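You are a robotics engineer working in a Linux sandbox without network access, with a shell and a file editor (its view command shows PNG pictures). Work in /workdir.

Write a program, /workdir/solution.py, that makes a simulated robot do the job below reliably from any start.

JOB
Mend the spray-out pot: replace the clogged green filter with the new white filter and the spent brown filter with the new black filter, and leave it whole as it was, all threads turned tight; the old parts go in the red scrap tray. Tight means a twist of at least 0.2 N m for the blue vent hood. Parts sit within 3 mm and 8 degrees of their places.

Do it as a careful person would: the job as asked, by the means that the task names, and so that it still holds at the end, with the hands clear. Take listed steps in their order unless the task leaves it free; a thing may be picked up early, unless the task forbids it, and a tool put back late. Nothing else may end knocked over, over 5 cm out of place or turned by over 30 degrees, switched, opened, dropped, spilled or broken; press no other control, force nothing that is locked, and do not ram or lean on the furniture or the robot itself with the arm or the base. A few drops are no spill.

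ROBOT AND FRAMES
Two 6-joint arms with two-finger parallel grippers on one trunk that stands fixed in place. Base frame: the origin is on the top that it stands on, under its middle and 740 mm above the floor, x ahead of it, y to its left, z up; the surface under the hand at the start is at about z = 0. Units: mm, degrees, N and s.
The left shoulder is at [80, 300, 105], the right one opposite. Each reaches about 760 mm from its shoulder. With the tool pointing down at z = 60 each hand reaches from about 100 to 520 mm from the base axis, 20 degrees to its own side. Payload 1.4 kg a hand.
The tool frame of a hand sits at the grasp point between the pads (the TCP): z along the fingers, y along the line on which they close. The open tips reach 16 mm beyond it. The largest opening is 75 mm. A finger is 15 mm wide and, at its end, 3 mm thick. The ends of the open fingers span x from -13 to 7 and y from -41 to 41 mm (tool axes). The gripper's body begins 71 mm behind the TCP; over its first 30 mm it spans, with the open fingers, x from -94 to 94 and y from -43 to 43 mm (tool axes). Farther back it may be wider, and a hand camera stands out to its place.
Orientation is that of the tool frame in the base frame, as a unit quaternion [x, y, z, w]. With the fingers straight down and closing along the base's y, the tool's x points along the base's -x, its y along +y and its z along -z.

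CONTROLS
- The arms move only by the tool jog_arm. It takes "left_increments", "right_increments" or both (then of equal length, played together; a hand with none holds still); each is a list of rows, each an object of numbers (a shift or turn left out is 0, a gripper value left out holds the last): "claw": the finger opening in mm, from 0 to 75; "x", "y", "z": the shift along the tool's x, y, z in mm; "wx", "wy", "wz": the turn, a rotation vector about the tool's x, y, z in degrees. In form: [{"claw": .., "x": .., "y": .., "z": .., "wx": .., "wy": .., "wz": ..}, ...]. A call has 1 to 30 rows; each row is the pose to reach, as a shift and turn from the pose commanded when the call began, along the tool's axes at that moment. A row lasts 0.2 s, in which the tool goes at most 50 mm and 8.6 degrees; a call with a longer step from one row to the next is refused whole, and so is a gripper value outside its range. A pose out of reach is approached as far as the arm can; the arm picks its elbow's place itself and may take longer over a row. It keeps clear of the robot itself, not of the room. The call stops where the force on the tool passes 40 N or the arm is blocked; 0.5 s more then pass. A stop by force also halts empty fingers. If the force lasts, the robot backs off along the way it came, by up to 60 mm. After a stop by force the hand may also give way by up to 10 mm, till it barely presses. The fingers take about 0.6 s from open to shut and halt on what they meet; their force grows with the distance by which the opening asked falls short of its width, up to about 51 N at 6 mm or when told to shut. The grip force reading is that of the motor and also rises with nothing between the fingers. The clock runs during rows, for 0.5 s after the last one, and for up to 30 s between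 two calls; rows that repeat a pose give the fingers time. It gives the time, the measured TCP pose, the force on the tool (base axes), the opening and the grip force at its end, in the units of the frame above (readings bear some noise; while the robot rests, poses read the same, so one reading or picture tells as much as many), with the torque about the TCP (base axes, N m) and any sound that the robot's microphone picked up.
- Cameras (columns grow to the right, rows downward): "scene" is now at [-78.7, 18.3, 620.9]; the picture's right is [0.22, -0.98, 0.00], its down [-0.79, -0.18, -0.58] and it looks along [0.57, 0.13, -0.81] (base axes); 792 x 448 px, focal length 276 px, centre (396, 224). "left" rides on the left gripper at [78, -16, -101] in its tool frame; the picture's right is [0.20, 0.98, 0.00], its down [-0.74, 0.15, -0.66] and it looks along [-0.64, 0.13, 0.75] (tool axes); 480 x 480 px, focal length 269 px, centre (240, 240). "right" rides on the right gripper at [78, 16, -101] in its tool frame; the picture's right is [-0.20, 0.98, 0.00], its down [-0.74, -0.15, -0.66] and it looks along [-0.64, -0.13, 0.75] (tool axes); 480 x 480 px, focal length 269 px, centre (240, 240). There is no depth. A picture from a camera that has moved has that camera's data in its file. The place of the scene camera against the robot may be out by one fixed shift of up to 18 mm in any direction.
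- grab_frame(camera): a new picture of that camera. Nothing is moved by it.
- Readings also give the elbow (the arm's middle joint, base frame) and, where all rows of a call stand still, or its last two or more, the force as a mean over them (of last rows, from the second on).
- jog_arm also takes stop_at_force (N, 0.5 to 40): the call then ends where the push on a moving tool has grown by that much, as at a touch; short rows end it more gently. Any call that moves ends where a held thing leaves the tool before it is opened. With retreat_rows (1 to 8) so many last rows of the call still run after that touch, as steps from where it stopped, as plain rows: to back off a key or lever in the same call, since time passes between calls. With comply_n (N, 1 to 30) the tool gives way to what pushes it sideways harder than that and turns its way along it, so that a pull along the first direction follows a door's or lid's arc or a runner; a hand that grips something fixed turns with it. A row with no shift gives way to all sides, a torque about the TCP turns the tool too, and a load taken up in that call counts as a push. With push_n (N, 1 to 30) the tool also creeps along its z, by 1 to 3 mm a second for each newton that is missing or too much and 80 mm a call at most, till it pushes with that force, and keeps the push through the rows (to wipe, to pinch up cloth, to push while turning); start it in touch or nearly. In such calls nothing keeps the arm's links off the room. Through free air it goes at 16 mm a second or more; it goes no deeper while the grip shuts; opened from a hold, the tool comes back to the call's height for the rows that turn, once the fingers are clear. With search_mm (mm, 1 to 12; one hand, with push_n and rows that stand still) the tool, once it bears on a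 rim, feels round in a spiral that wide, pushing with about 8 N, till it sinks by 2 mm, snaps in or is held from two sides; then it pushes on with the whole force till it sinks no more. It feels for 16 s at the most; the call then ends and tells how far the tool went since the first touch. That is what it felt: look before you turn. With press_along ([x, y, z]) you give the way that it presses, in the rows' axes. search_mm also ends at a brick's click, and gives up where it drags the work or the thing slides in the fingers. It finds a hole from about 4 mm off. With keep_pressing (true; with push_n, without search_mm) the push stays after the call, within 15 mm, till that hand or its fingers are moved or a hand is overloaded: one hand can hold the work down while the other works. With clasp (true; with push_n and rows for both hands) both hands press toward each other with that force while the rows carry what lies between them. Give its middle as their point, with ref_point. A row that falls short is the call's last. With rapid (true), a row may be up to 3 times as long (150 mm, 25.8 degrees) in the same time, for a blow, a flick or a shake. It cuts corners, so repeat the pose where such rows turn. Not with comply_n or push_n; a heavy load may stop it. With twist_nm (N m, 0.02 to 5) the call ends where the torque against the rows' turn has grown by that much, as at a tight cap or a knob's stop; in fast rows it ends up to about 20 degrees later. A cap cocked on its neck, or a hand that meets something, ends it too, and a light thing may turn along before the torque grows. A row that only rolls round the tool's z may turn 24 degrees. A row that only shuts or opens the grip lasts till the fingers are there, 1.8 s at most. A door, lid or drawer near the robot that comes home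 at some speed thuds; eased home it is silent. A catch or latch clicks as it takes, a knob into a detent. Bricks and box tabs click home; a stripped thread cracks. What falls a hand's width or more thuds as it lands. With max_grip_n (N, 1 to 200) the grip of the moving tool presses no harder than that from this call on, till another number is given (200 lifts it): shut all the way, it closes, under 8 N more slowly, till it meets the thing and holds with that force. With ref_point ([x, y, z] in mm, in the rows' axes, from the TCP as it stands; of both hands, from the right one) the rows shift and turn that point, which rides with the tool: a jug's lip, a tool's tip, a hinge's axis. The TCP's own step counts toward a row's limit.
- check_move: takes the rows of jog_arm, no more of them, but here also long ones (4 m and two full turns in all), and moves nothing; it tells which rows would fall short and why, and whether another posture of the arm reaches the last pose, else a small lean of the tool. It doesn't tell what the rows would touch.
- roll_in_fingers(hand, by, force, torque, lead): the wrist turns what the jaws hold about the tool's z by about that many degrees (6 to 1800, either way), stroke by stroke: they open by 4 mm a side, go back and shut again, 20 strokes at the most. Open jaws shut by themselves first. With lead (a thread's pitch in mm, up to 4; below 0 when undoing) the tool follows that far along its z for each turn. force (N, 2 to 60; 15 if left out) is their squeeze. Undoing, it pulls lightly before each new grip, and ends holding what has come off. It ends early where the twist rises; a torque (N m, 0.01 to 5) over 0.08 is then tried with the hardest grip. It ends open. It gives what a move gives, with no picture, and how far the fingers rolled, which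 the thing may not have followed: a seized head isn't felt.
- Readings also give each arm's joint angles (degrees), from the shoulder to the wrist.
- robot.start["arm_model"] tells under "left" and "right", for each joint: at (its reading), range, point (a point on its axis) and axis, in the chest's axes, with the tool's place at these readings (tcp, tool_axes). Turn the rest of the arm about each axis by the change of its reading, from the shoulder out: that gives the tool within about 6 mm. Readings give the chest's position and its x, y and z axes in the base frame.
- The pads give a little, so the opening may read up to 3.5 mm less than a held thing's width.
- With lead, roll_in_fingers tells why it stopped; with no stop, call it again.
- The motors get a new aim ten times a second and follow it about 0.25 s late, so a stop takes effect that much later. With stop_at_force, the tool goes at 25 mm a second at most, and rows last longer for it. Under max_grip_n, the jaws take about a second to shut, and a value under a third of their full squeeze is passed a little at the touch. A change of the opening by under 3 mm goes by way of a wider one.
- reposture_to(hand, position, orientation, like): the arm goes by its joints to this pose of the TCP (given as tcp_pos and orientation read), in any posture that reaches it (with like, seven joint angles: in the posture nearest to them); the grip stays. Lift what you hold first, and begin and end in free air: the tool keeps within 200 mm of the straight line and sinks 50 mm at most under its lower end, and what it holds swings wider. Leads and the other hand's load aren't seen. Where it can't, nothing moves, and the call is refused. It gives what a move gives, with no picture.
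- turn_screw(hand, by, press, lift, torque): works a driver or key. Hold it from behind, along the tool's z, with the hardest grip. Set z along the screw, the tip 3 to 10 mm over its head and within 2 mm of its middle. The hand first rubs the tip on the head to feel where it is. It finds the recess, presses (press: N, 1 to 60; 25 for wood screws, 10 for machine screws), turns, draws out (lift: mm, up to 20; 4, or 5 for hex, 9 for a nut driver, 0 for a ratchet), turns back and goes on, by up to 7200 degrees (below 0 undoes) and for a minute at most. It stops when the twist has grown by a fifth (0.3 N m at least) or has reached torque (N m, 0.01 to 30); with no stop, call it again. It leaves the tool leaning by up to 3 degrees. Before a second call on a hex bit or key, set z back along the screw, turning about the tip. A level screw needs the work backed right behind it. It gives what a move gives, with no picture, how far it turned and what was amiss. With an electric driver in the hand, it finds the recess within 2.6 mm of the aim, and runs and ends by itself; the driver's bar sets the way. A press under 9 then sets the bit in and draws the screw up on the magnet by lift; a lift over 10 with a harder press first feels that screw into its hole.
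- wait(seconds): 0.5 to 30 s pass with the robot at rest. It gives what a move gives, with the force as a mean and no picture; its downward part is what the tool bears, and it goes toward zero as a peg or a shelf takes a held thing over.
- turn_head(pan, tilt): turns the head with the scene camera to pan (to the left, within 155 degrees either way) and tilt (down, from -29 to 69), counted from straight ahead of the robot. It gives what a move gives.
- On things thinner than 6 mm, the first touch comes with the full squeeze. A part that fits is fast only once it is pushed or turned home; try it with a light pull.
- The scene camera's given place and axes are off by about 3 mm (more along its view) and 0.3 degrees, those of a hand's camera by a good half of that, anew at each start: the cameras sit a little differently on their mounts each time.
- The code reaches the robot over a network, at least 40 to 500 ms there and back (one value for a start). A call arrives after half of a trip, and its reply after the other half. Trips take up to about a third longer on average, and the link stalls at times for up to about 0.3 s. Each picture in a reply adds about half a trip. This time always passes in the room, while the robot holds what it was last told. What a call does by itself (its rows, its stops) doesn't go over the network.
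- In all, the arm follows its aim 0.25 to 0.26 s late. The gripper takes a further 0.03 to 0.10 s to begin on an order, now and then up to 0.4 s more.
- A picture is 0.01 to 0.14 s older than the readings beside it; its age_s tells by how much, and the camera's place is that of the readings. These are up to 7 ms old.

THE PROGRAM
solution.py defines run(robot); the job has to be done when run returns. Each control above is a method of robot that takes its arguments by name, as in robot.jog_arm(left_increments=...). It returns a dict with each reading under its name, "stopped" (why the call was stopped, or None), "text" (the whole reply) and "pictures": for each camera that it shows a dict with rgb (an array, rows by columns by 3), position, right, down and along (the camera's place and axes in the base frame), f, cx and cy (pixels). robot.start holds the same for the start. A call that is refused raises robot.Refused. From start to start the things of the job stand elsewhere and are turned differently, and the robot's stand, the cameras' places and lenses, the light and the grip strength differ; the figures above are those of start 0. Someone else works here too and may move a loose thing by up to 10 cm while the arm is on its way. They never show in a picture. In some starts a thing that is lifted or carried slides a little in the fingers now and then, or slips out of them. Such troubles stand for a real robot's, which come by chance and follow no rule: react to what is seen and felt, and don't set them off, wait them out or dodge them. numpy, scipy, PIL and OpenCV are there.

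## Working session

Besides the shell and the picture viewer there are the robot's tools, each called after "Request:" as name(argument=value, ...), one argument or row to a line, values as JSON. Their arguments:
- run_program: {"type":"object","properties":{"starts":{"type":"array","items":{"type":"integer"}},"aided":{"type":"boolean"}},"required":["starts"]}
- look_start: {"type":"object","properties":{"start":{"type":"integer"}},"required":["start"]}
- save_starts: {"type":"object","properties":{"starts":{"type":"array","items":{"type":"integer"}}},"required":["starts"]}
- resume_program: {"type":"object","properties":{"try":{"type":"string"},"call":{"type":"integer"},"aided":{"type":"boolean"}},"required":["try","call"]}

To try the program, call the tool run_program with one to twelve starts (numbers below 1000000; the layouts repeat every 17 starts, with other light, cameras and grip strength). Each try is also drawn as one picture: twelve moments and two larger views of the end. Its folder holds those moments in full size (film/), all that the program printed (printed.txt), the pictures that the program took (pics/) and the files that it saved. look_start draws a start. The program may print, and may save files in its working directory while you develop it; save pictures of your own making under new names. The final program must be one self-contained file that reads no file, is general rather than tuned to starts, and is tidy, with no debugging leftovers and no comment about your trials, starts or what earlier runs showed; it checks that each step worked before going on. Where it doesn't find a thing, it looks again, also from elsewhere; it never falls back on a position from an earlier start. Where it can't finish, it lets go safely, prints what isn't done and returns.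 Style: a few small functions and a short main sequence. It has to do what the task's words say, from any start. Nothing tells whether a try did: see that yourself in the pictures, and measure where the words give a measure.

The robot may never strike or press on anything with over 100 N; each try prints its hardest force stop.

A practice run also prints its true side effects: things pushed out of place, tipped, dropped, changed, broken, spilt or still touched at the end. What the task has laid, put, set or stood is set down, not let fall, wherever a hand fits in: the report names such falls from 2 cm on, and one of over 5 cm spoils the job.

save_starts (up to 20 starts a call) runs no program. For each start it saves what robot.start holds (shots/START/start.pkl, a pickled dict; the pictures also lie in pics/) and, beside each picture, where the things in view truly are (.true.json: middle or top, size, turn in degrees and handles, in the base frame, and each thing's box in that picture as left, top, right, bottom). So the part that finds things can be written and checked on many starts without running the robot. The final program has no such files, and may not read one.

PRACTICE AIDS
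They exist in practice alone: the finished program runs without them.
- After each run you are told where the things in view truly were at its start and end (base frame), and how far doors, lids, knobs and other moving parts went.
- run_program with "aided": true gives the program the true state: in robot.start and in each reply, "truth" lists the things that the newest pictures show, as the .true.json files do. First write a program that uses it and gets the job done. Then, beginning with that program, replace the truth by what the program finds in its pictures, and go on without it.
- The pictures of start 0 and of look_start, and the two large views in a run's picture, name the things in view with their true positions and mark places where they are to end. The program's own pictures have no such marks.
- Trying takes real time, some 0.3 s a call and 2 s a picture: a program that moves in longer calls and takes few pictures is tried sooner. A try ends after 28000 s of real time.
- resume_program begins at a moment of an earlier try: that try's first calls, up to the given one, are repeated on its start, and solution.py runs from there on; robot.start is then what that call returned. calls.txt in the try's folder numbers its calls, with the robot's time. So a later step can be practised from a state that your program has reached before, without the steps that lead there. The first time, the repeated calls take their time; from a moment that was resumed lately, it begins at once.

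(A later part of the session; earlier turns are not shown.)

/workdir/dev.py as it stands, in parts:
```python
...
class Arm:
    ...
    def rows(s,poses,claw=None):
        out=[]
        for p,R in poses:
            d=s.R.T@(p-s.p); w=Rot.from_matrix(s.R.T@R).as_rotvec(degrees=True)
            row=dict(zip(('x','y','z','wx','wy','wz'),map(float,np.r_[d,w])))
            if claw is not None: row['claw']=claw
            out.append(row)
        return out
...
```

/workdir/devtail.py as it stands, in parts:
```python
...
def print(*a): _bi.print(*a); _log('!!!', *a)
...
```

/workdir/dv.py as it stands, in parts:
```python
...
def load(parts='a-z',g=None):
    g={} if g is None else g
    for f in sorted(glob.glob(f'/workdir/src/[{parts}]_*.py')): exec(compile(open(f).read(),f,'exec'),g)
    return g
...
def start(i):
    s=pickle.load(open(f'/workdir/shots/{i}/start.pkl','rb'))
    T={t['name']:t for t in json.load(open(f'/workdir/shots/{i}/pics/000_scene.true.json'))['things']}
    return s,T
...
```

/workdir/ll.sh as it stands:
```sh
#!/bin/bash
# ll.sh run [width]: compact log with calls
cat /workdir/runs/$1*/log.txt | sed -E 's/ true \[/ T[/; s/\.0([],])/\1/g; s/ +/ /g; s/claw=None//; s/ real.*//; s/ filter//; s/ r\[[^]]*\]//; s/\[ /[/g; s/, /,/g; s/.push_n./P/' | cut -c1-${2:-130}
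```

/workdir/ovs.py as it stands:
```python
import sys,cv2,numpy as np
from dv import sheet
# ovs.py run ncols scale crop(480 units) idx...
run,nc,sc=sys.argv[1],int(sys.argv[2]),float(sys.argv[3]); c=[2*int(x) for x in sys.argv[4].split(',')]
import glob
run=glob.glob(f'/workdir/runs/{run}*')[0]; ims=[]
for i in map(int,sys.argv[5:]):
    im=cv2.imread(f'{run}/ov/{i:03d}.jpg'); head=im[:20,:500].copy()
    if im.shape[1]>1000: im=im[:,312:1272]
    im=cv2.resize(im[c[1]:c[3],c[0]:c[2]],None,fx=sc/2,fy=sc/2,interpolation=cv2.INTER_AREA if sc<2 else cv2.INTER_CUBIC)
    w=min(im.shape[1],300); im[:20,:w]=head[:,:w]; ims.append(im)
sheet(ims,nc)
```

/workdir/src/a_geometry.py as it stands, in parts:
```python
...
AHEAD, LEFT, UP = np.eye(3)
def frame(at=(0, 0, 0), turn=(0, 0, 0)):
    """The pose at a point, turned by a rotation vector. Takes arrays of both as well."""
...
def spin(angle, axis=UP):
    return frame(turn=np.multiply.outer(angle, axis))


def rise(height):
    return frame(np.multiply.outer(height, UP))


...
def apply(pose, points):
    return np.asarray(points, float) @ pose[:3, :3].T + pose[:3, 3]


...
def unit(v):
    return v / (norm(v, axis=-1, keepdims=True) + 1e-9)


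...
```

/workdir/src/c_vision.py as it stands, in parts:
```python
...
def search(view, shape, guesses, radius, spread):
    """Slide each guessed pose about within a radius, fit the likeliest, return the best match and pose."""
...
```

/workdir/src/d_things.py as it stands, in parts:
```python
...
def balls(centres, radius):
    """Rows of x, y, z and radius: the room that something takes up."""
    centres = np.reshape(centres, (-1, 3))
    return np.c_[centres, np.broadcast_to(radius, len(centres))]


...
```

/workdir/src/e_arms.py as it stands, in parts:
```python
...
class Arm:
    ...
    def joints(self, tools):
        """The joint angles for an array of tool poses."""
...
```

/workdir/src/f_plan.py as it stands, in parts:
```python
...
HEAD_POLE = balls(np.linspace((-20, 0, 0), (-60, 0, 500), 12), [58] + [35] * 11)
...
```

```bash
cd /workdir && cat > t_chk.py <<'EOF'
from dv import *
import re
load('a-f',globals())
out,P=pickle.load(open('runs/015_start13/chk.pkl','rb'))
def code(t):
    if 'every row' in t: return 'ok'
    last='3 (' in t; s=re.search(r'short by ([\d.]+)',t)
    c='B' if "robot's body" in t else 'A' if 'other arm' in t else 'J'+re.search(r'joint (\d)',t)[1] if 'joint' in t else '?'
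    if 'no clear posture' not in t: c=c.lower()
    return c+re.search(r'\(row (\d)',t)[1].translate(str.maketrans('123','^*_'))+str(round(float(s[1])))
if __name__=='__main__':
  key=None
  for o in out:
    k=o[:3] if o[0]=='l' else o[:2]
    if k!=key: print('\n',*k,end=': '); key=k
    print(f'{code(o[5]):>6}',end=' ')
  print(); print([p[:3,3] for p in P])
EOF
python t_chk.py
```

```text
 l 85 0:   B*54   B*43   B*35   B*26   B*33   B*38   B_10   B*26   B*34   B*39   B*51 
 l 85 12:   B*44   B*40   B*36   B*36   B*52   B*70    B*6   B*36   B*36   B*38   B*43 
 l 85 24:  J6^17  J6*61   B*36   B*44   B*68   B^35   B*16   B*41   B*34  J6*47  J6^16 
 l 85 36:  J4^37  J4^17  J6*73   B*52   B^32   B^54   B*33   B*47  J6*67  J6^16  J4^29 
 l 105 0:   B*35   B*21   B*15    B*7   B*15   B*20     ok    B*8   B*16   B*20   B*32 
 l 105 12:   B*25   B*20   B*17   B*17   B*34   B*52   B_16   B*15   B*17   B*18   B*22 
 l 105 24:  J6^15  J6*48   B*17   B*26   B*49   B^19   B_50   B*25   B*16  J6*24  J6^15 
 l 105 36:  J4^26  J6^14  J6*56   B*33    B^8   B^44   B*15   B*31  J6*46  J6^14  J4^28 
 l 125 0:   B*16   B_55   B_45     ok   B_52   B_54     ok     ok   B_45   B_49   B*13 
 l 125 12:    B*6   B_53   B_46   B_48   B*17   B*33     ok   B_42   B_47   B_41   B_56 
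 l 125 24:  J6^13  J6*23   B_43    B*8   B*29   B*66     ok    B*5   B_41  J6*11  J6^14 
 l 125 36:  J4^25  J6^11  J6*37   B*13   B*55   B^31   B_49   B*11  J6*24  J6^12  J4^27 
 l 150 0:   B_33     ok     ok     ok    B_8   B_28     ok     ok     ok     ok     ok 
 l 150 12:     ok     ok     ok     ok   B_44   B*12     ok     ok     ok     ok     ok 
 l 150 24:  J6^12     ok     ok     ok    B*6   B*44     ok     ok     ok     ok  J6^14 
 l 150 36:  J4^23   J6^8  J6*10     ok   B*30   B*69   B_18     ok     ok  J6^10  J6^26 
 l 180 0:     ok     ok     ok     ok     ok     ok     ok     ok     ok     ok     ok 
 l 180 12:     ok     ok     ok     ok     ok   B_26     ok     ok     ok     ok     ok 
 l 180 24:  J6^11     ok     ok     ok     ok   B*15     ok     ok     ok     ok  J6^13 
 l 180 36:  J4^23   J6^7     ok     ok   b_49   B*40   B_17     ok     ok   J6^9  J6^26 
 r (153, 256):   A*78   A*72   A*80   A*46   A*31  J4*31 
 r (127, 208):   A*13   A*22   A*24   A*15   B*14    A_7 
 r (200, 200):   a*21     ok   a*41   A*10     ok   A*21 
 r (250, 200):   A*60   A*44   A*51     ok   a_54   a*15 
 r (300, 200):   A*62   A*44  J4*65   A*59    a*6   ?*22 
 r (200, 150):     ok     ok     ok     ok     ok     ok 
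 r (150, 150):     ok     ok     ok   b^14     ok     ok 
 r (100, 150):   B^51     ok     ok   B^57     ok     ok 
 r (60, 100):   b*95   B^24   b^20   b*92   b^24   b*92 
 r (60, 50):  B*103   B*94   B*71    B^4   B*92   B*42 
 r (60, 0):   B*61   B*65   B*22   B*68   B^61   B_46 
 r (100, 0):    B*6   B_28   B_24   B_14   B^47     ok 
 r (30, -100):   B^79   b^99  B^112  j4^82   B^92 j4^153 
 r (300, 300):  J4^67   ?^42  J4^64   A^51  A*104  J4^36 
[array([277.8, 299.5, 198.9]), array([ 281.8, -301.6,  201. ])]
```

```bash
cd /workdir && cat > t_chk2.py <<'EOF'
from t_chk import *
class R: start=start(13)[0]
A={'l':Arm(R,'left'),'r':Arm(R,'right')}
hit={'lB':[],'rB':[],'rA':[]}; ok={'l':[],'r':[]}
for s,r,lean,rel,T,t in out:
    a=A[s]; c=code(t)
    if s=='l':
        d=unit(apply(spin(-25),AHEAD)); rows=[frame(70*d+65*UP)@T,rise(55)@T,T]
    else: rows=[frame((0,-100,80))@T,rise(55)@T,T]
    if c=='ok': ok[s]+= [rows[1],rise(25)@T,rows[2]]; continue
    m=re.match(r'([AaBb])([*_])(\d+)',c)
    if m:
        k=1 if m[2]=='*' else 2; hit[s+m[1].upper()].append(frame(float(m[3])*unit((rows[k-1]-rows[k])[:3,3]))@rows[k])
def clear(a,poses,obs):
    room=a.room(a.joints(np.array(poses)),75)[:,6:]
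    d=norm(room[:,:,None,:3]-obs[:,:3],axis=-1)-obs[:,3]-room[:,:,None,3]
    return d.min(axis=(1,2)),d.min(axis=2).argmin(axis=1),d.min(axis=1).argmin(axis=1)
def own(a,poses):
    room=a.room(a.joints(np.array(poses)),75)
    d=norm(room[:,10:,None,:3]-room[:,None,:6,:3],axis=-1)-42-room[:,10:,None,3]; return d.min(axis=(1,2))
if __name__=='__main__':
  a=A['l']; best=[]
  for top in range(60,140,10):
    for dx in (0,10,20):
      obs=balls(np.linspace((60+dx,300,20),(60+dx,300,top),6),0)
      h=clear(a,hit['lB'],obs)[0]; o=clear(a,ok['l'],obs)[0]; best.append((h.std(),top,dx,h.mean(),h.min(),h.max(),o.min()))
  print(np.array(sorted(best)[:4]))
  _,top,dx=sorted(best)[0][:3]; h,i,j=clear(a,hit['lB'],balls(np.linspace((60+dx,300,20),(60+dx,300,top),6),0))
  for k in np.unique(i): print('ball',k,len(h[i==k]),h[i==k].min().round(),h[i==k].mean().round(),h[i==k].max().round())
  print('own at hits',np.percentile(own(a,hit['lB']),[0,25,50,75,100]),'ok',own(a,ok['l']).min())
  a=A['r']; l=A['l']; lo=l.room(l.joints(P[0][None]),75)[0]
  print('pole hits',*clear(a,hit['rB'],HEAD_POLE),'ok',np.sort(clear(a,ok['r'],HEAD_POLE)[0])[:5],sep='\n')
  print('arm hits',*clear(a,hit['rA'],lo),'ok',np.sort(clear(a,ok['r'],lo)[0])[:5],sep='\n')
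EOF
python t_chk2.py
```

```text
[[  8.3 100.   10.   52.8  31.5  75.5  37.4]
 [  8.3  90.    0.   64.1  42.8  81.7  42.4]
 [  8.4  90.   10.   57.   37.1  75.6  37.7]
 [  8.4  80.    0.   68.8  48.9  85.8  44. ]]
ball 4 29 41.0 54.0 65.0
ball 5 10 32.0 46.0 75.0
ball 11 32 42.0 52.0 62.0
ball 14 1 64.0 64.0 64.0
ball 15 32 44.0 54.0 65.0
own at hits [-21.4  -8.1  -1.9   6.9  20.3] ok -16.887189528211074
pole hits
[ 74.9 -20.  -20.4  27.6  11.3   0.9   8.3   8.3  27.2  12.1  17.3   7.2   6.5  25.4 -18.4  21.9  41.1 -22.1]
[ 1  4  5 11 11 11  6 11  6 11 11  6 11  9  4 11  9  4]
[7 4 4 3 3 3 4 3 4 3 3 4 3 0 3 2 0 2]
ok
[32.6 36.6 42.4 45.4 48.2]
arm hits
[34.8 39.5 46.3  5.8 19.   4.1 37.5 38.9  6.  32.9 44.3 58.5 47.1 50.1 47.4 34.1 40.4 28.3 29.4 47.5 31.3 45.9 24.7  8. ]
[11  6  6 11 11 11  6  6 11  6  7  6  7  6  6  6  6  6  6  6  6  6  6  6]
[ 0 10 10  0  0  0  1  1  0  0 10 21 10 21 21 21 21 20 21 21 21 21 21 21]
ok
[21.3 33.  36.  45.6 46.4]
```

```bash
cd /workdir && for s in 2 13 14 16; do ./ll.sh 014_start$s/ 2>/dev/null; grep -h "scrap tray m" runs/014_start$s/log.txt | sed -E 's/ true \[/ T[/; s/\.0([],])/\1/g; s/ +/ /g; s/scrap tray m=-1.00//; s/t\[0. 0.\]//; s/tilt 0//' | tr '\n' ';'; echo; done; python ovs.py 014_start2 4 1 0,0,480,480 29 30 49 50
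```

```text
 v2 #1  [165. -77.5 0. ]  h120 T[169, -66, 11] yaw -58.0 ; v3 #4  [165. -77.5 0. ]  h120 T[169, -66, 11] yaw -58.0 ; v29 #99  [ 142.5 -112.5 0. ]  h120 T[169, -66, 11] yaw -58.0 ; v30 #101  [ 152.5 -102.5 0. ]  h124 T[169, -66, 11] yaw -58.0 ; v31 #106  [ 157.5 -105. 0. ]  h128 T[169, -66, 11] yaw -58.0 ; v49 #151  [ 152.5 -105. 0. ]  h120 T[169, -66, 11] yaw -58.0 ; v50 #153  [ 167.5 -130. 0. ]  h128 T[169, -66, 11] yaw -58.0 ; v51 #158  [ 155. -125. 0.]  h124 T[169, -66, 11] yaw -58.0 ;
 v2 #1  [ 287.5 -262.5 0. ]  h84 T[280, -252, 11] yaw -98.0 ; v3 #4  [ 287.5 -262.5 0. ]  h84 T[280, -252, 11] yaw -98.0 ; v45 #130  [ 280. -252.5 0. ]  h84 T[280, -252, 11] yaw -98.0 ; v46 #135  [ 280. -250. 0.]  h84 T[280, -252, 11] yaw -98.0 ; v50 #145  [ 277.5 -252.5 0. ]  h84 T[280, -252, 11] yaw -98.0 ; v51 #150  [ 277.5 -252.5 0. ]  h84 T[280, -252, 11] yaw -98.0 ;
 v2 #1  [ 225. -200. 0.]  h76 T[226, -200, 11] yaw -105.0 ; v3 #4  [ 225. -200. 0.]  h76 T[226, -200, 11] yaw -105.0 ; v31 #103  [ 227.5 -190. 0. ]  h72 T[226, -200, 11] yaw -105.0 ; v32 #108  [ 227.5 -187.5 0. ]  h72 T[226, -200, 11] yaw -105.0 ; v37 #120  [ 222.5 -200. 0. ]  h72 T[226, -200, 11] yaw -105.0 ; v38 #125  [ 225. -197.5 0. ]  h76 T[226, -200, 11] yaw -105.0 ;
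 v2 #1  [ 405. -325. 0.]  h100 T[413, -321, 11] yaw -81.0 ; v3 #4  [ 405. -322.5 0. ]  h100 T[413, -321, 11] yaw -81.0 ; v29 #99  [ 417.5 -315. 0. ]  h96 T[413, -321, 11] yaw -81.0 ; v30 #101  [ 425. -327.5 0. ]  h92 T[413, -321, 11] yaw -81.0 ; v31 #103  [ 420. -317.5 0. ]  h96 T[413, -321, 11] yaw -81.0 ; v32 #105  [ 427.5 -327.5 0. ]  h92 T[413, -321, 11] yaw -81.0 ; v33 #110  [ 427.5 -327.5 0. ]  h92 T[413, -321, 11] yaw -81.0 ; v37 #120  [ 425. -312.5 0. ]  h100 T[413, -321, 11] yaw -81.0 ; v38 #125  [ 427.5 -310. 0. ]  h100 T[413, -321, 11] yaw -81.0 ;
```

View /workdir/pics/z.png

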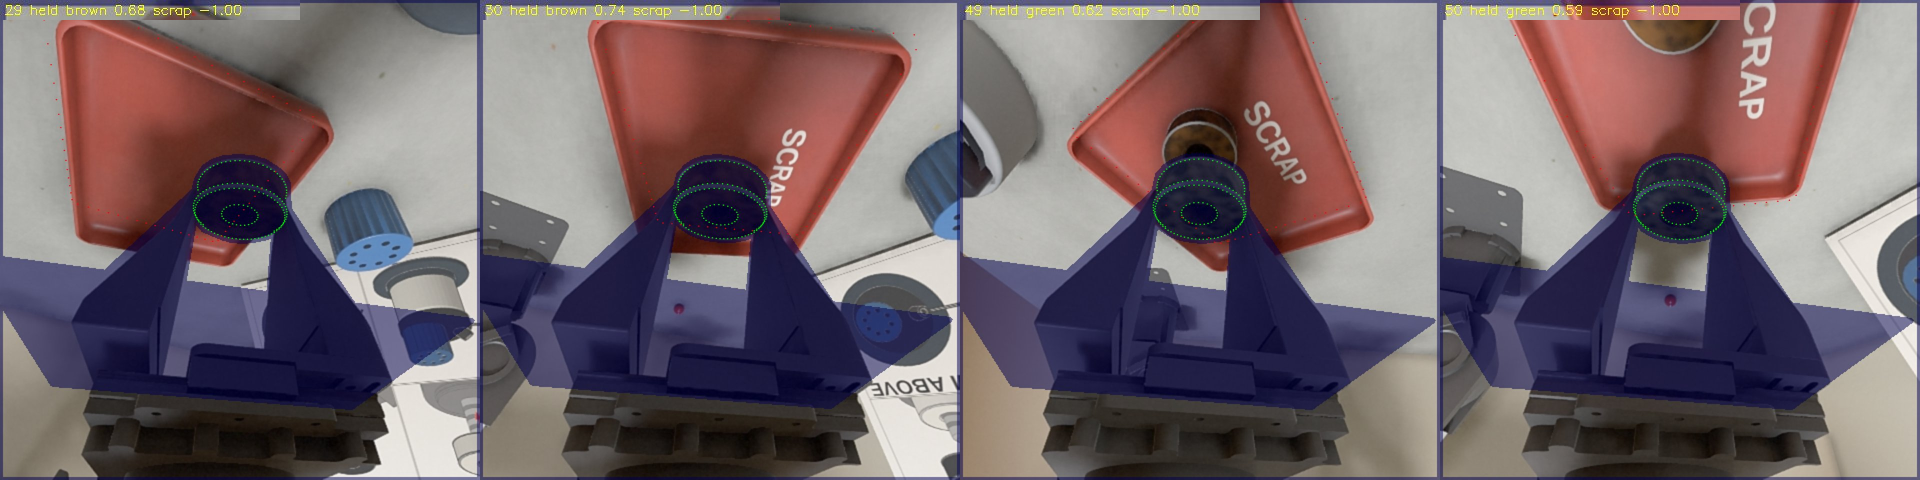

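```bash
cd /workdir && ./ll.sh 014_start13 140 | sed -n '/== bring \[.white/,/== bring \[.black/p' | grep -v "^ #" | head -24; echo; ./ll.sh 014_start16 200 | sed -n '/== bring \[.black/,$p' | head -12| sed -E 's/ T\[[^]]*\] g/ g/'; ./ll.sh 014_start14 140 | sed -n '/== unscrew/,/== put_down/p' | grep -E "P|pot m" | head; ./ll.sh 014_start14 140 | grep -E "twist|put_on|P: 4"
```

```text
== bring ['white','pot'] #150
== pick_up ['white','pot'] #150
 arm ('left',20)
 v52 #153 white m=0.63 [406.7 391.5 -0.5] t[0.9 -2.2] h-0 T[403,388,8] yaw 49.0 tilt 0 tones [68. -4. 6.] rim 41
 heading 14 rel 0
 v53 #155 white m=0.48 [405.9 391.9 0.9] t[1.6 -1.4] h-0 T[403,388,8] yaw 49.0 tilt 0 tones [12. -0. 4.] rim -24
 v54 #157 white m=0.54 [404.1 390.1 1.6] t[-0.1 -0.8] h-0 T[403,388,8] yaw 49.0 tilt 0 tones [-28. 3. 1.] rim -48
 held white at [0. -0. -0.] lean 20.0 side 0.0
== put_down ['pot'] #159
 v55 #161 held white m=0.62 [231.5 -46.6 173.6] t[0.9 1.7] h-63 T[233,-43,176] yaw -28.0 tilt 3 tones [-79. 11. -8.] rim -73
 held white at [3. -1. -1.3] lean 21.2 side 0.4
 v55 #161 pot m=0.52 [230.5 -51.7 110. ] t[-0.4 0.3] h-30 T[199,-26,71] yaw -31.0 tilt 0
 heading -63 rel 0
== put_on_post ['white'] #161
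 v56 #163 held white m=0.65 [229.5 -50.8 161.2] t[0.1 1.2] h-64 T[232,-47,163] yaw -28.0 tilt 3 tones [-77. 11. -5.] rim -78
 held white at [3.1 -0.9 -1.3] lean 21.1 side 0.5
 v56 #163 pot m=0.52 [229.2 -52. 110.7] t[-0.4 0.3] h-30 T[199,-26,71] yaw -31.0 tilt 0
 v57 #165 held white m=0.64 [229.7 -51.2 153.2] t[-0.4 0.3] h-64 T[232,-47,155] yaw -28.0 tilt 2 tones [-74. 9. -5.] rim -83
 held white at [3.1 -0.9 -1.5] lean 21.3 side 0.7
 v57 #165 pot m=0.51 [228.9 -51.9 111.2] t[-0.4 0.3] h-30 T[199,-26,71] yaw -31.0 tilt 0
 v58 #170 white m=0.53 [228.7 -51.6 113.4] t[-2.5 0.1] h-63 T[231,-46,114] yaw -28.0 tilt 0 tones [-50. 8. -6.] rim -52
 v58 #170 pot m=0.59 [229. -52. 112.] t[-1.9 -0.7] h-30 T[199,-26,71] yaw -31.0 tilt 0
== bring ['black','pot'] #170

== bring ['black','pot'] #146
== pick_up ['black','pot'] #146
 arm ('right',28)
 #147 t327 r n14 claw=64 p[137.4 195.5 99.8] e[13.6 -6.9 6. ] F[0.5,6,-0.7] g64.2 
 TEXT right hand out of reach,approached as far as the arm can: row 14 (row 14: the arm would meet the other arm; short by 11.0 mm and 1.0 degrees) | the right forearm leant on something,up to 7 N
 v47 #148 black m=0.76 [109.6 229.6 19.7] t[-5.5 11.4] h-0 T[127,208,13] yaw -162.0 tilt 14 tones [-122. -0. 7.] rim -35
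 heading 83 rel 2
 #149 t329 r n5  p[136.6 195.6 98.6] e[19.7 -33.1 40.1] F[0.5,1,1.1] g64.2 
 TEXT right hand out of reach,approached as far as the arm can: row 1 (row 1: the arm would meet the other arm; short by 10.0 mm and 1.0 degrees)
 v48 #150 black m=0.78 [109.3 228.8 20.4] t[-5.9 11.9] h-0 T[127,208,13] yaw -162.0 tilt 14 tones [-124. 0. 6.] rim -35
 #151 t331 r n5  p[136.5 195.6 98.6] e[19.6 -32.5 39.5] F[1.4,-1.9,1.1] g64.2 
 TEXT right hand out of reach,approached as far as the arm can: row 1 (row 1: the arm would meet the other arm; short by 10.0 mm and 1.0 degrees)
 #21 t61 r n5  {P: 13} p[330.6 14.2 141.5] e[0.7 -0.6 -2. ] F[0.3,3.1,14.2] T[-0.58,0.12,-0.19] g57.0 
 #22 t67 r n23  {P: 13} p[332.3 11. 141.6] e[-2. 0.2 -2.5] F[-2.9,-3.9,13.9] T[-0.04,0.01,-0.07] g57.0 
 v23 #81 pot m=0.52 [336.4 8.6 110.9] t[2.7 1.3] h-44 T[309,32,71] yaw -44.0 tilt 0
 v24 #83 pot m=0.63 [336.6 10.6 110.3] t[3.3 0.9] h-39 T[309,32,71] yaw -44.0 tilt 0
 #88 t208 r n27  {P: 4} p[108.9 -79.6 47.6] e[0.3 0.3 -23.2] F[-0.5,-0.1,5.7] T[-0.02,0.06,-0.03] g56.3 
 #105 t242 r n27  {P: 4} p[238.8 -155. 27.2] e[1.1 0.3 -30.2] F[0.9,1,1.9] T[-0.04,0.06,0.03] g43.8 
 #122 t278 r n27  {P: 4} p[209.2 -240.1 26.9] e[1. 0.3 -26.4] F[-0.1,-0.1,4.6] T[0,0.12,0.01] g41.6 
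== put_on_post ['white'] #136
 #142 t319 l n21  {P: 4} p[332.5 6.2 131.8] e[0.8 -1.9 -34.7] F[2.1,-2.8,2] T[0.03,-0.02,-0.02] g42.2 
== put_on_post ['black'] #155
 #161 t355 l n14  {P: 4} p[333.3 6.9 145.1] e[3.2 -2.3 -26.4] F[2.6,-1.7,5] T[0.02,0.06,0.02] g43.5 
== put_on_post ['hood'] #175
 #183 t395 r n22  {P: 4} p[332.9 5.1 148.2] e[-0.9 -0.8 -39.6] F[1.1,-0.1,3.8] T[-0.25,0.16,0.01] g56.3 
 #204 t438 l n23  {P: 13,'twist_nm': 0.35} p[334. 7.5 145.8] e[-2. -2.8 -2.6] F[-4.1,4.9,13.8] T[-0.18,-0.03,0.12] g56.6 
 #211 t454 l n23  {P: 13,'twist_nm': 0.35} p[334.8 9.5 143.1] e[-2. -2.2 -5.2] F[-5.2,4.5,14.2] T[-0.27,-0.27,0.12] g57.0 
 #220 t473 l n23  {P: 13,'twist_nm': 0.35} p[334.6 8.5 142.9] e[-2.1 -2.6 -3.9] F[-4.1,4.1,13.8] T[0.15,-0.01,0.05] g56.3 
 #227 t489 l n23  {P: 13,'twist_nm': 0.35} p[335.4 8.6 144.1] e[-1.4 -2.4 -1.9] F[-1.1,1.2,16.9] T[0.2,-0.09,0.12] g57.0 
 #234 t507 l n23  {P: 13,'twist_nm': 0.35} p[334.4 7. 142.2] e[-1.7 -3.2 -3.7] F[-4.6,5.4,14.8] T[-0.27,-0.33,0.11] g56.6 
 #241 t525 l n23  {P: 13,'twist_nm': 0.35} p[335.3 9.3 141.9] e[-1.3 -1.4 -2.7] F[-4.7,4.1,15.1] T[0.18,-0.2,0.11] g57.0 
 #248 t542 l n23  {P: 13,'twist_nm': 0.35} p[334.5 7.5 141.9] e[-1.8 -3. -2. ] F[-0.4,0.4,18] T[0.25,0.14,0.11] g57.0 
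 #255 t561 l n23  {P: 13,'twist_nm': 0.35} p[335.5 9. 141.4] e[-0.6 -1.3 -1.8] F[-1.8,0.3,3] T[-0.09,-0.44,-0.01] g57.0 stopped in row 23 (l
 #262 t574 l n23  {P: 13,'twist_nm': 0.35} p[332.6 5.3 141.5] e[-3.2 -4.8 -1.4] F[-4.3,4.2,-0.9] T[-0.16,-0.19,-0.05] g57.0 stopped in row 4
```

```bash
cd /workdir && for s in 2 13 14 16; do python - $s <<'EOF'
import sys,pickle,glob
last=None;o=''
for f in sorted(glob.glob(f'runs/014_start{sys.argv[1]}/ov/*.pkl')):
    T=pickle.load(open(f,'rb'))['truth']; t=T.get('spray-out pot'); h=T.get('blue vent hood')
    if t:
        k=(int(t['centre'][0]),int(t['centre'][1]),int(t['yaw']))
        if k!=last: o+=f" v{int(f[-7:-4])}{k}h{h['yaw']:.0f}"; last=k
print(o)
EOF
done;  ./ll.sh 014_start13 140 | grep -B12 "cannot get" | cut -c1-110
```

```text
 v2(146, 151, -165)h-165 v12(143, 147, -160)h-79 v17(143, 148, -159)h-81 v19(142, 148, -159)h98 v20(141, 150, -157)h-173
 v2(201, -30, -37)h-37 v23(200, -28, -34)h143 v28(199, -26, -31)h53
 v2(312, 43, -53)h-53 v14(312, 42, -52)h-145 v15(311, 38, -49)h-56 v18(310, 34, -46)h34 v19(309, 32, -44)h124 v71(310, 32, -44)h167
 v2(248, -90, -68)h-68 v18(248, -90, -67)h-164
 v8 #11 hood m=0.78 [236.3 -60.7 104.7] t[0.1 -0.7] h-14 T[231,-53,121] yaw -37.0 tilt 0
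 v8 #11 pot m=0.67 [236.3 -60.8 112.8] t[-0.1 -0.2] h-39 T[201,-30,71] yaw -37.0 tilt 0
 #12 t46 l n1 claw=75 p[234.2 -57.7 208.8] e[0.4 -1.2 -1. ] F[1.3,-2.3,1.3] T[-0.04,0,-0.01] g75.0 
 v9 #13 hood m=0.67 [229.7 -59.5 104.6] t[-1.2 -0.1] h-14 T[231,-53,121] yaw -37.0 tilt 0
 v9 #13 NO pot m=0.29 None T[201,-30,71] yaw -37.0 tilt 0
 v10 #14 hood m=0.76 [235.6 -60.9 105.5] t[-0.1 -0.3] h-15 T[231,-53,121] yaw -37.0 tilt 0
 v10 #14 pot m=0.67 [235.6 -60.8 114.2] t[-0.1 -0.1] h-38 T[201,-30,71] yaw -37.0 tilt 0
 #15 t51 l n1 claw=75 p[234.6 -56.5 211.1] e[1.3 0. 0.4] F[-1.8,4.3,-3.3] T[-0.08,-0.03,0.01] g75.0 
 v11 #16 hood m=0.66 [230.9 -59.4 104. ] t[-1.3 -0.1] h-13 T[231,-53,121] yaw -37.0 tilt 0
 v11 #16 NO pot m=0.25 None T[201,-30,71] yaw -37.0 tilt 0
 v12 #17 hood m=0.77 [236.1 -60.9 105.1] t[-0.1 -0.6] h-14 T[231,-53,121] yaw -37.0 tilt 0
 v12 #17 pot m=0.67 [236.1 -60.8 113.2] t[-0.1 -0.2] h-38 T[201,-30,71] yaw -37.0 tilt 0
!!! the left hand cannot get at the pot
```

```bash
cd /workdir && ./ll.sh 014_start13 140 | grep -E "pot m|arm|heading" | sed -n '1,16p' | cut -c1-70; python ovs.py 014_start13 4 1 0,0,480,480 9 13 14 15
```

```text
 v2 #1 pot m=0.66 [238.9 -62. 107.2] t[-0.2 0.1] h-42 T[201,-30,71] ya
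 v3 #4 pot m=0.67 [236.4 -61.3 112.6] t[0.1 -0.1] h-39 T[201,-30,71] y
 arm ('left',28)
 v5 #7 NO pot m=0.32 None T[201,-30,71] yaw -37.0 tilt 0
 v6 #8 pot m=0.67 [235.8 -60.8 113.9] t[-0. -0.1] h-38 T[201,-30,71] y
 v7 #10 NO pot m=0.25 None T[201,-30,71] yaw -37.0 tilt 0
 v8 #11 pot m=0.67 [236.3 -60.8 112.8] t[-0.1 -0.2] h-39 T[201,-30,71]
 v9 #13 NO pot m=0.29 None T[201,-30,71] yaw -37.0 tilt 0
 v10 #14 pot m=0.67 [235.6 -60.8 114.2] t[-0.1 -0.1] h-38 T[201,-30,71
 v11 #16 NO pot m=0.25 None T[201,-30,71] yaw -37.0 tilt 0
 v12 #17 pot m=0.67 [236.1 -60.8 113.2] t[-0.1 -0.2] h-38 T[201,-30,71
 arm ('left',28)
 v14 #23 pot m=0.42 [231.8 -59. 108.5] t[-1. -0.5] h22 T[201,-30,71] y
 heading -64 rel 1
 v15 #25 pot m=0.59 [231.3 -58. 111.7] t[-1.5 -0.6] h-34 T[201,-30,71]
 v16 #27 pot m=0.46 [230.3 -57.4 109.6] t[-1.8 -0.8] h-36 T[201,-30,71[ WARN:0@0.153] global loadsave.cpp:275 findDecoder imread_('/workdir/runs/014_start13/ov/013.jpg'): can't open/read file: check file path/integrity
Traceback (most recent call last):
  File "/workdir/ovs.py", line 8, in <module>
    im=cv2.imread(f'{run}/ov/{i:03d}.jpg'); head=im[:20,:500].copy()
                                                 ~~^^^^^^^^^^
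TypeError: 'NoneType' object is not subscriptable
```

View /workdir/pics/z.png

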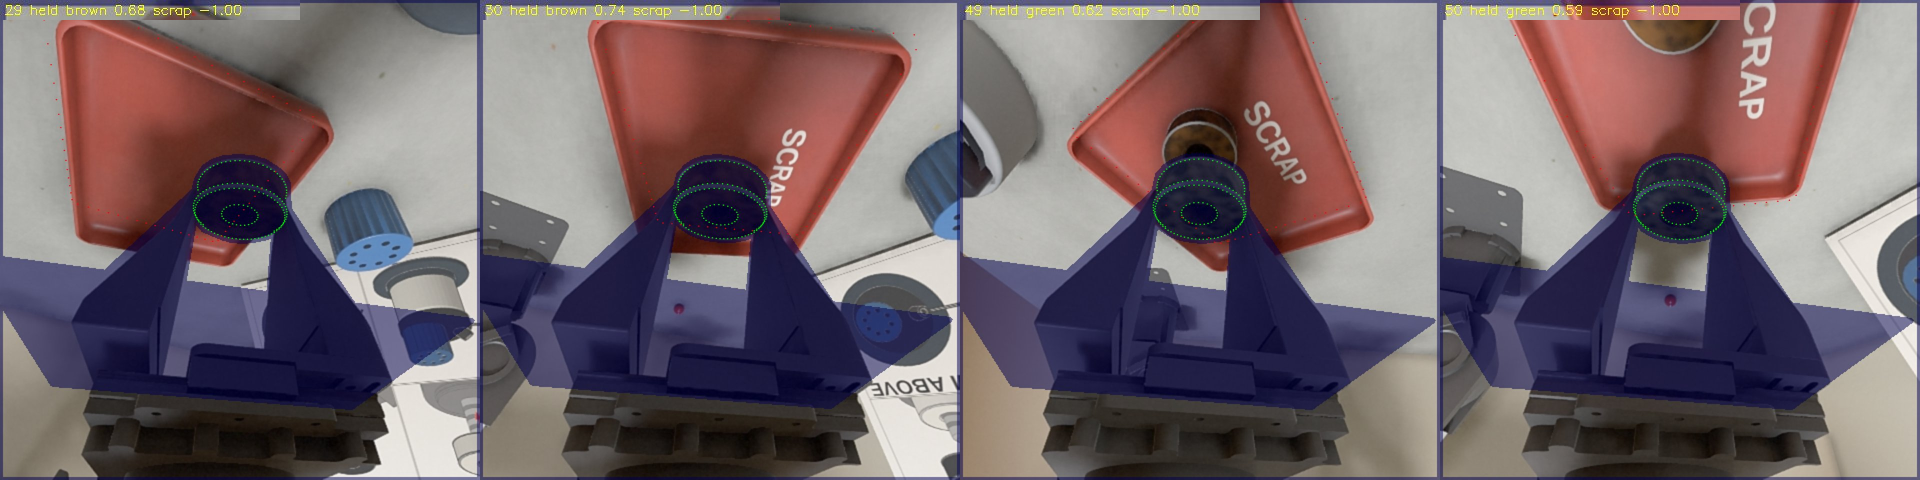

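```bash
cd /workdir && python ovs.py 014_start13 3 1.3 0,0,480,380 9 14 15
```

```text
(no output)
```

View /workdir/pics/z.png

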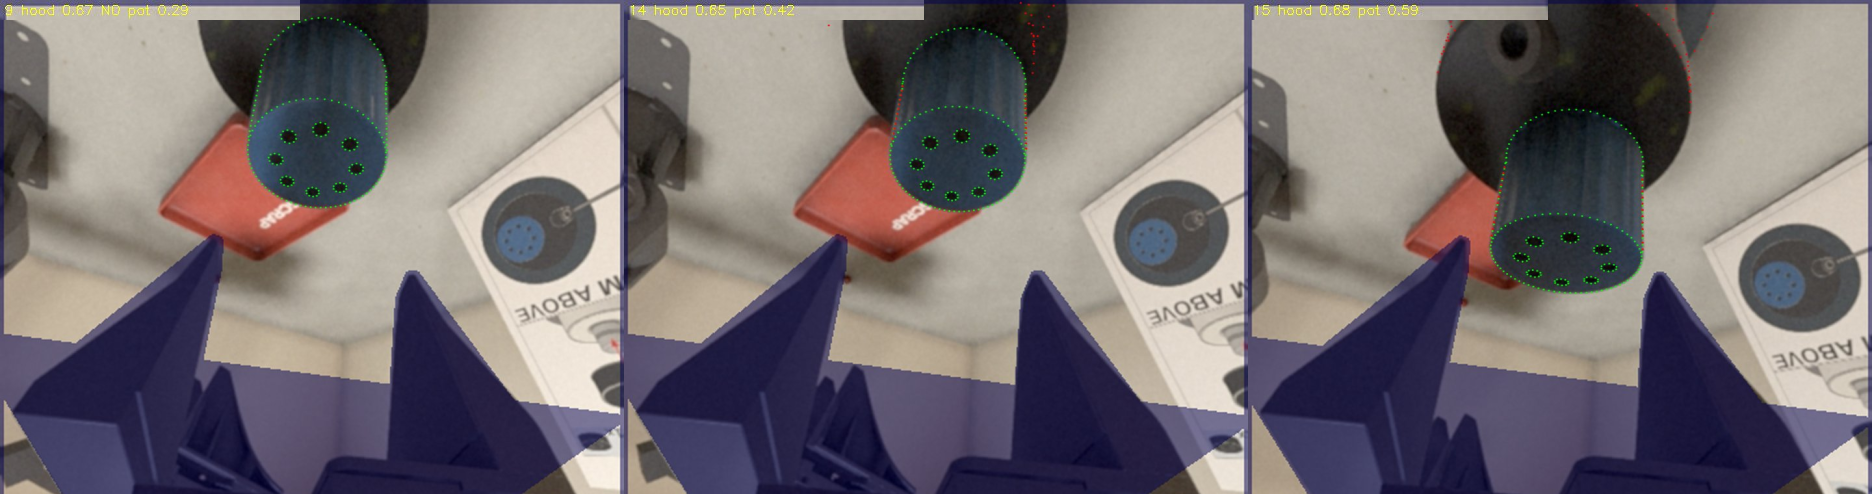

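```bash
cd /workdir; ls; wc -l src/*.py; cat build.sh
```

```text
__pycache__
an1.py
build.sh
dev.py
devtail.py
dv.py
exp1.py
exp2.py
exp3.py
exp4.py
geo.py
geo2.py
geo3.py
kin.py
lg.py
ll.sh
lo.sh
o1.txt
o2.txt
ovs.py
pics
runs
shots
show.py
solution.py
src
src_old
start0
t_black.py
t_chk.py
t_chk2.py
t_col.py
t_dark.py
t_dark2.py
t_dark3.py
t_leaf.py
t_leaf2.py
t_off.py
t_plan.py
t_scene.py
t_scene2.py
t_spot.py
t_tmp.py
t_tray.py
t_white.py
t_white2.py
tile.py
v1.py
vis0.py
   94 src/a_geometry.py
   83 src/b_shapes.py
  145 src/c_vision.py
  197 src/d_things.py
  117 src/e_arms.py
   66 src/f_plan.py
   87 src/g_bench.py
  240 src/h_steps.py
 1029 total
#!/bin/bash
# build.sh [final | extra dev file]
cd /workdir
cat src/[a-h]_*.py > solution.py
if [ "$1" != final ]; then cat devtail.py $1 >> solution.py; fi
python -m pyflakes solution.py 2>/dev/null | head; python -c "import ast;ast.parse(open('solution.py').read())"
```

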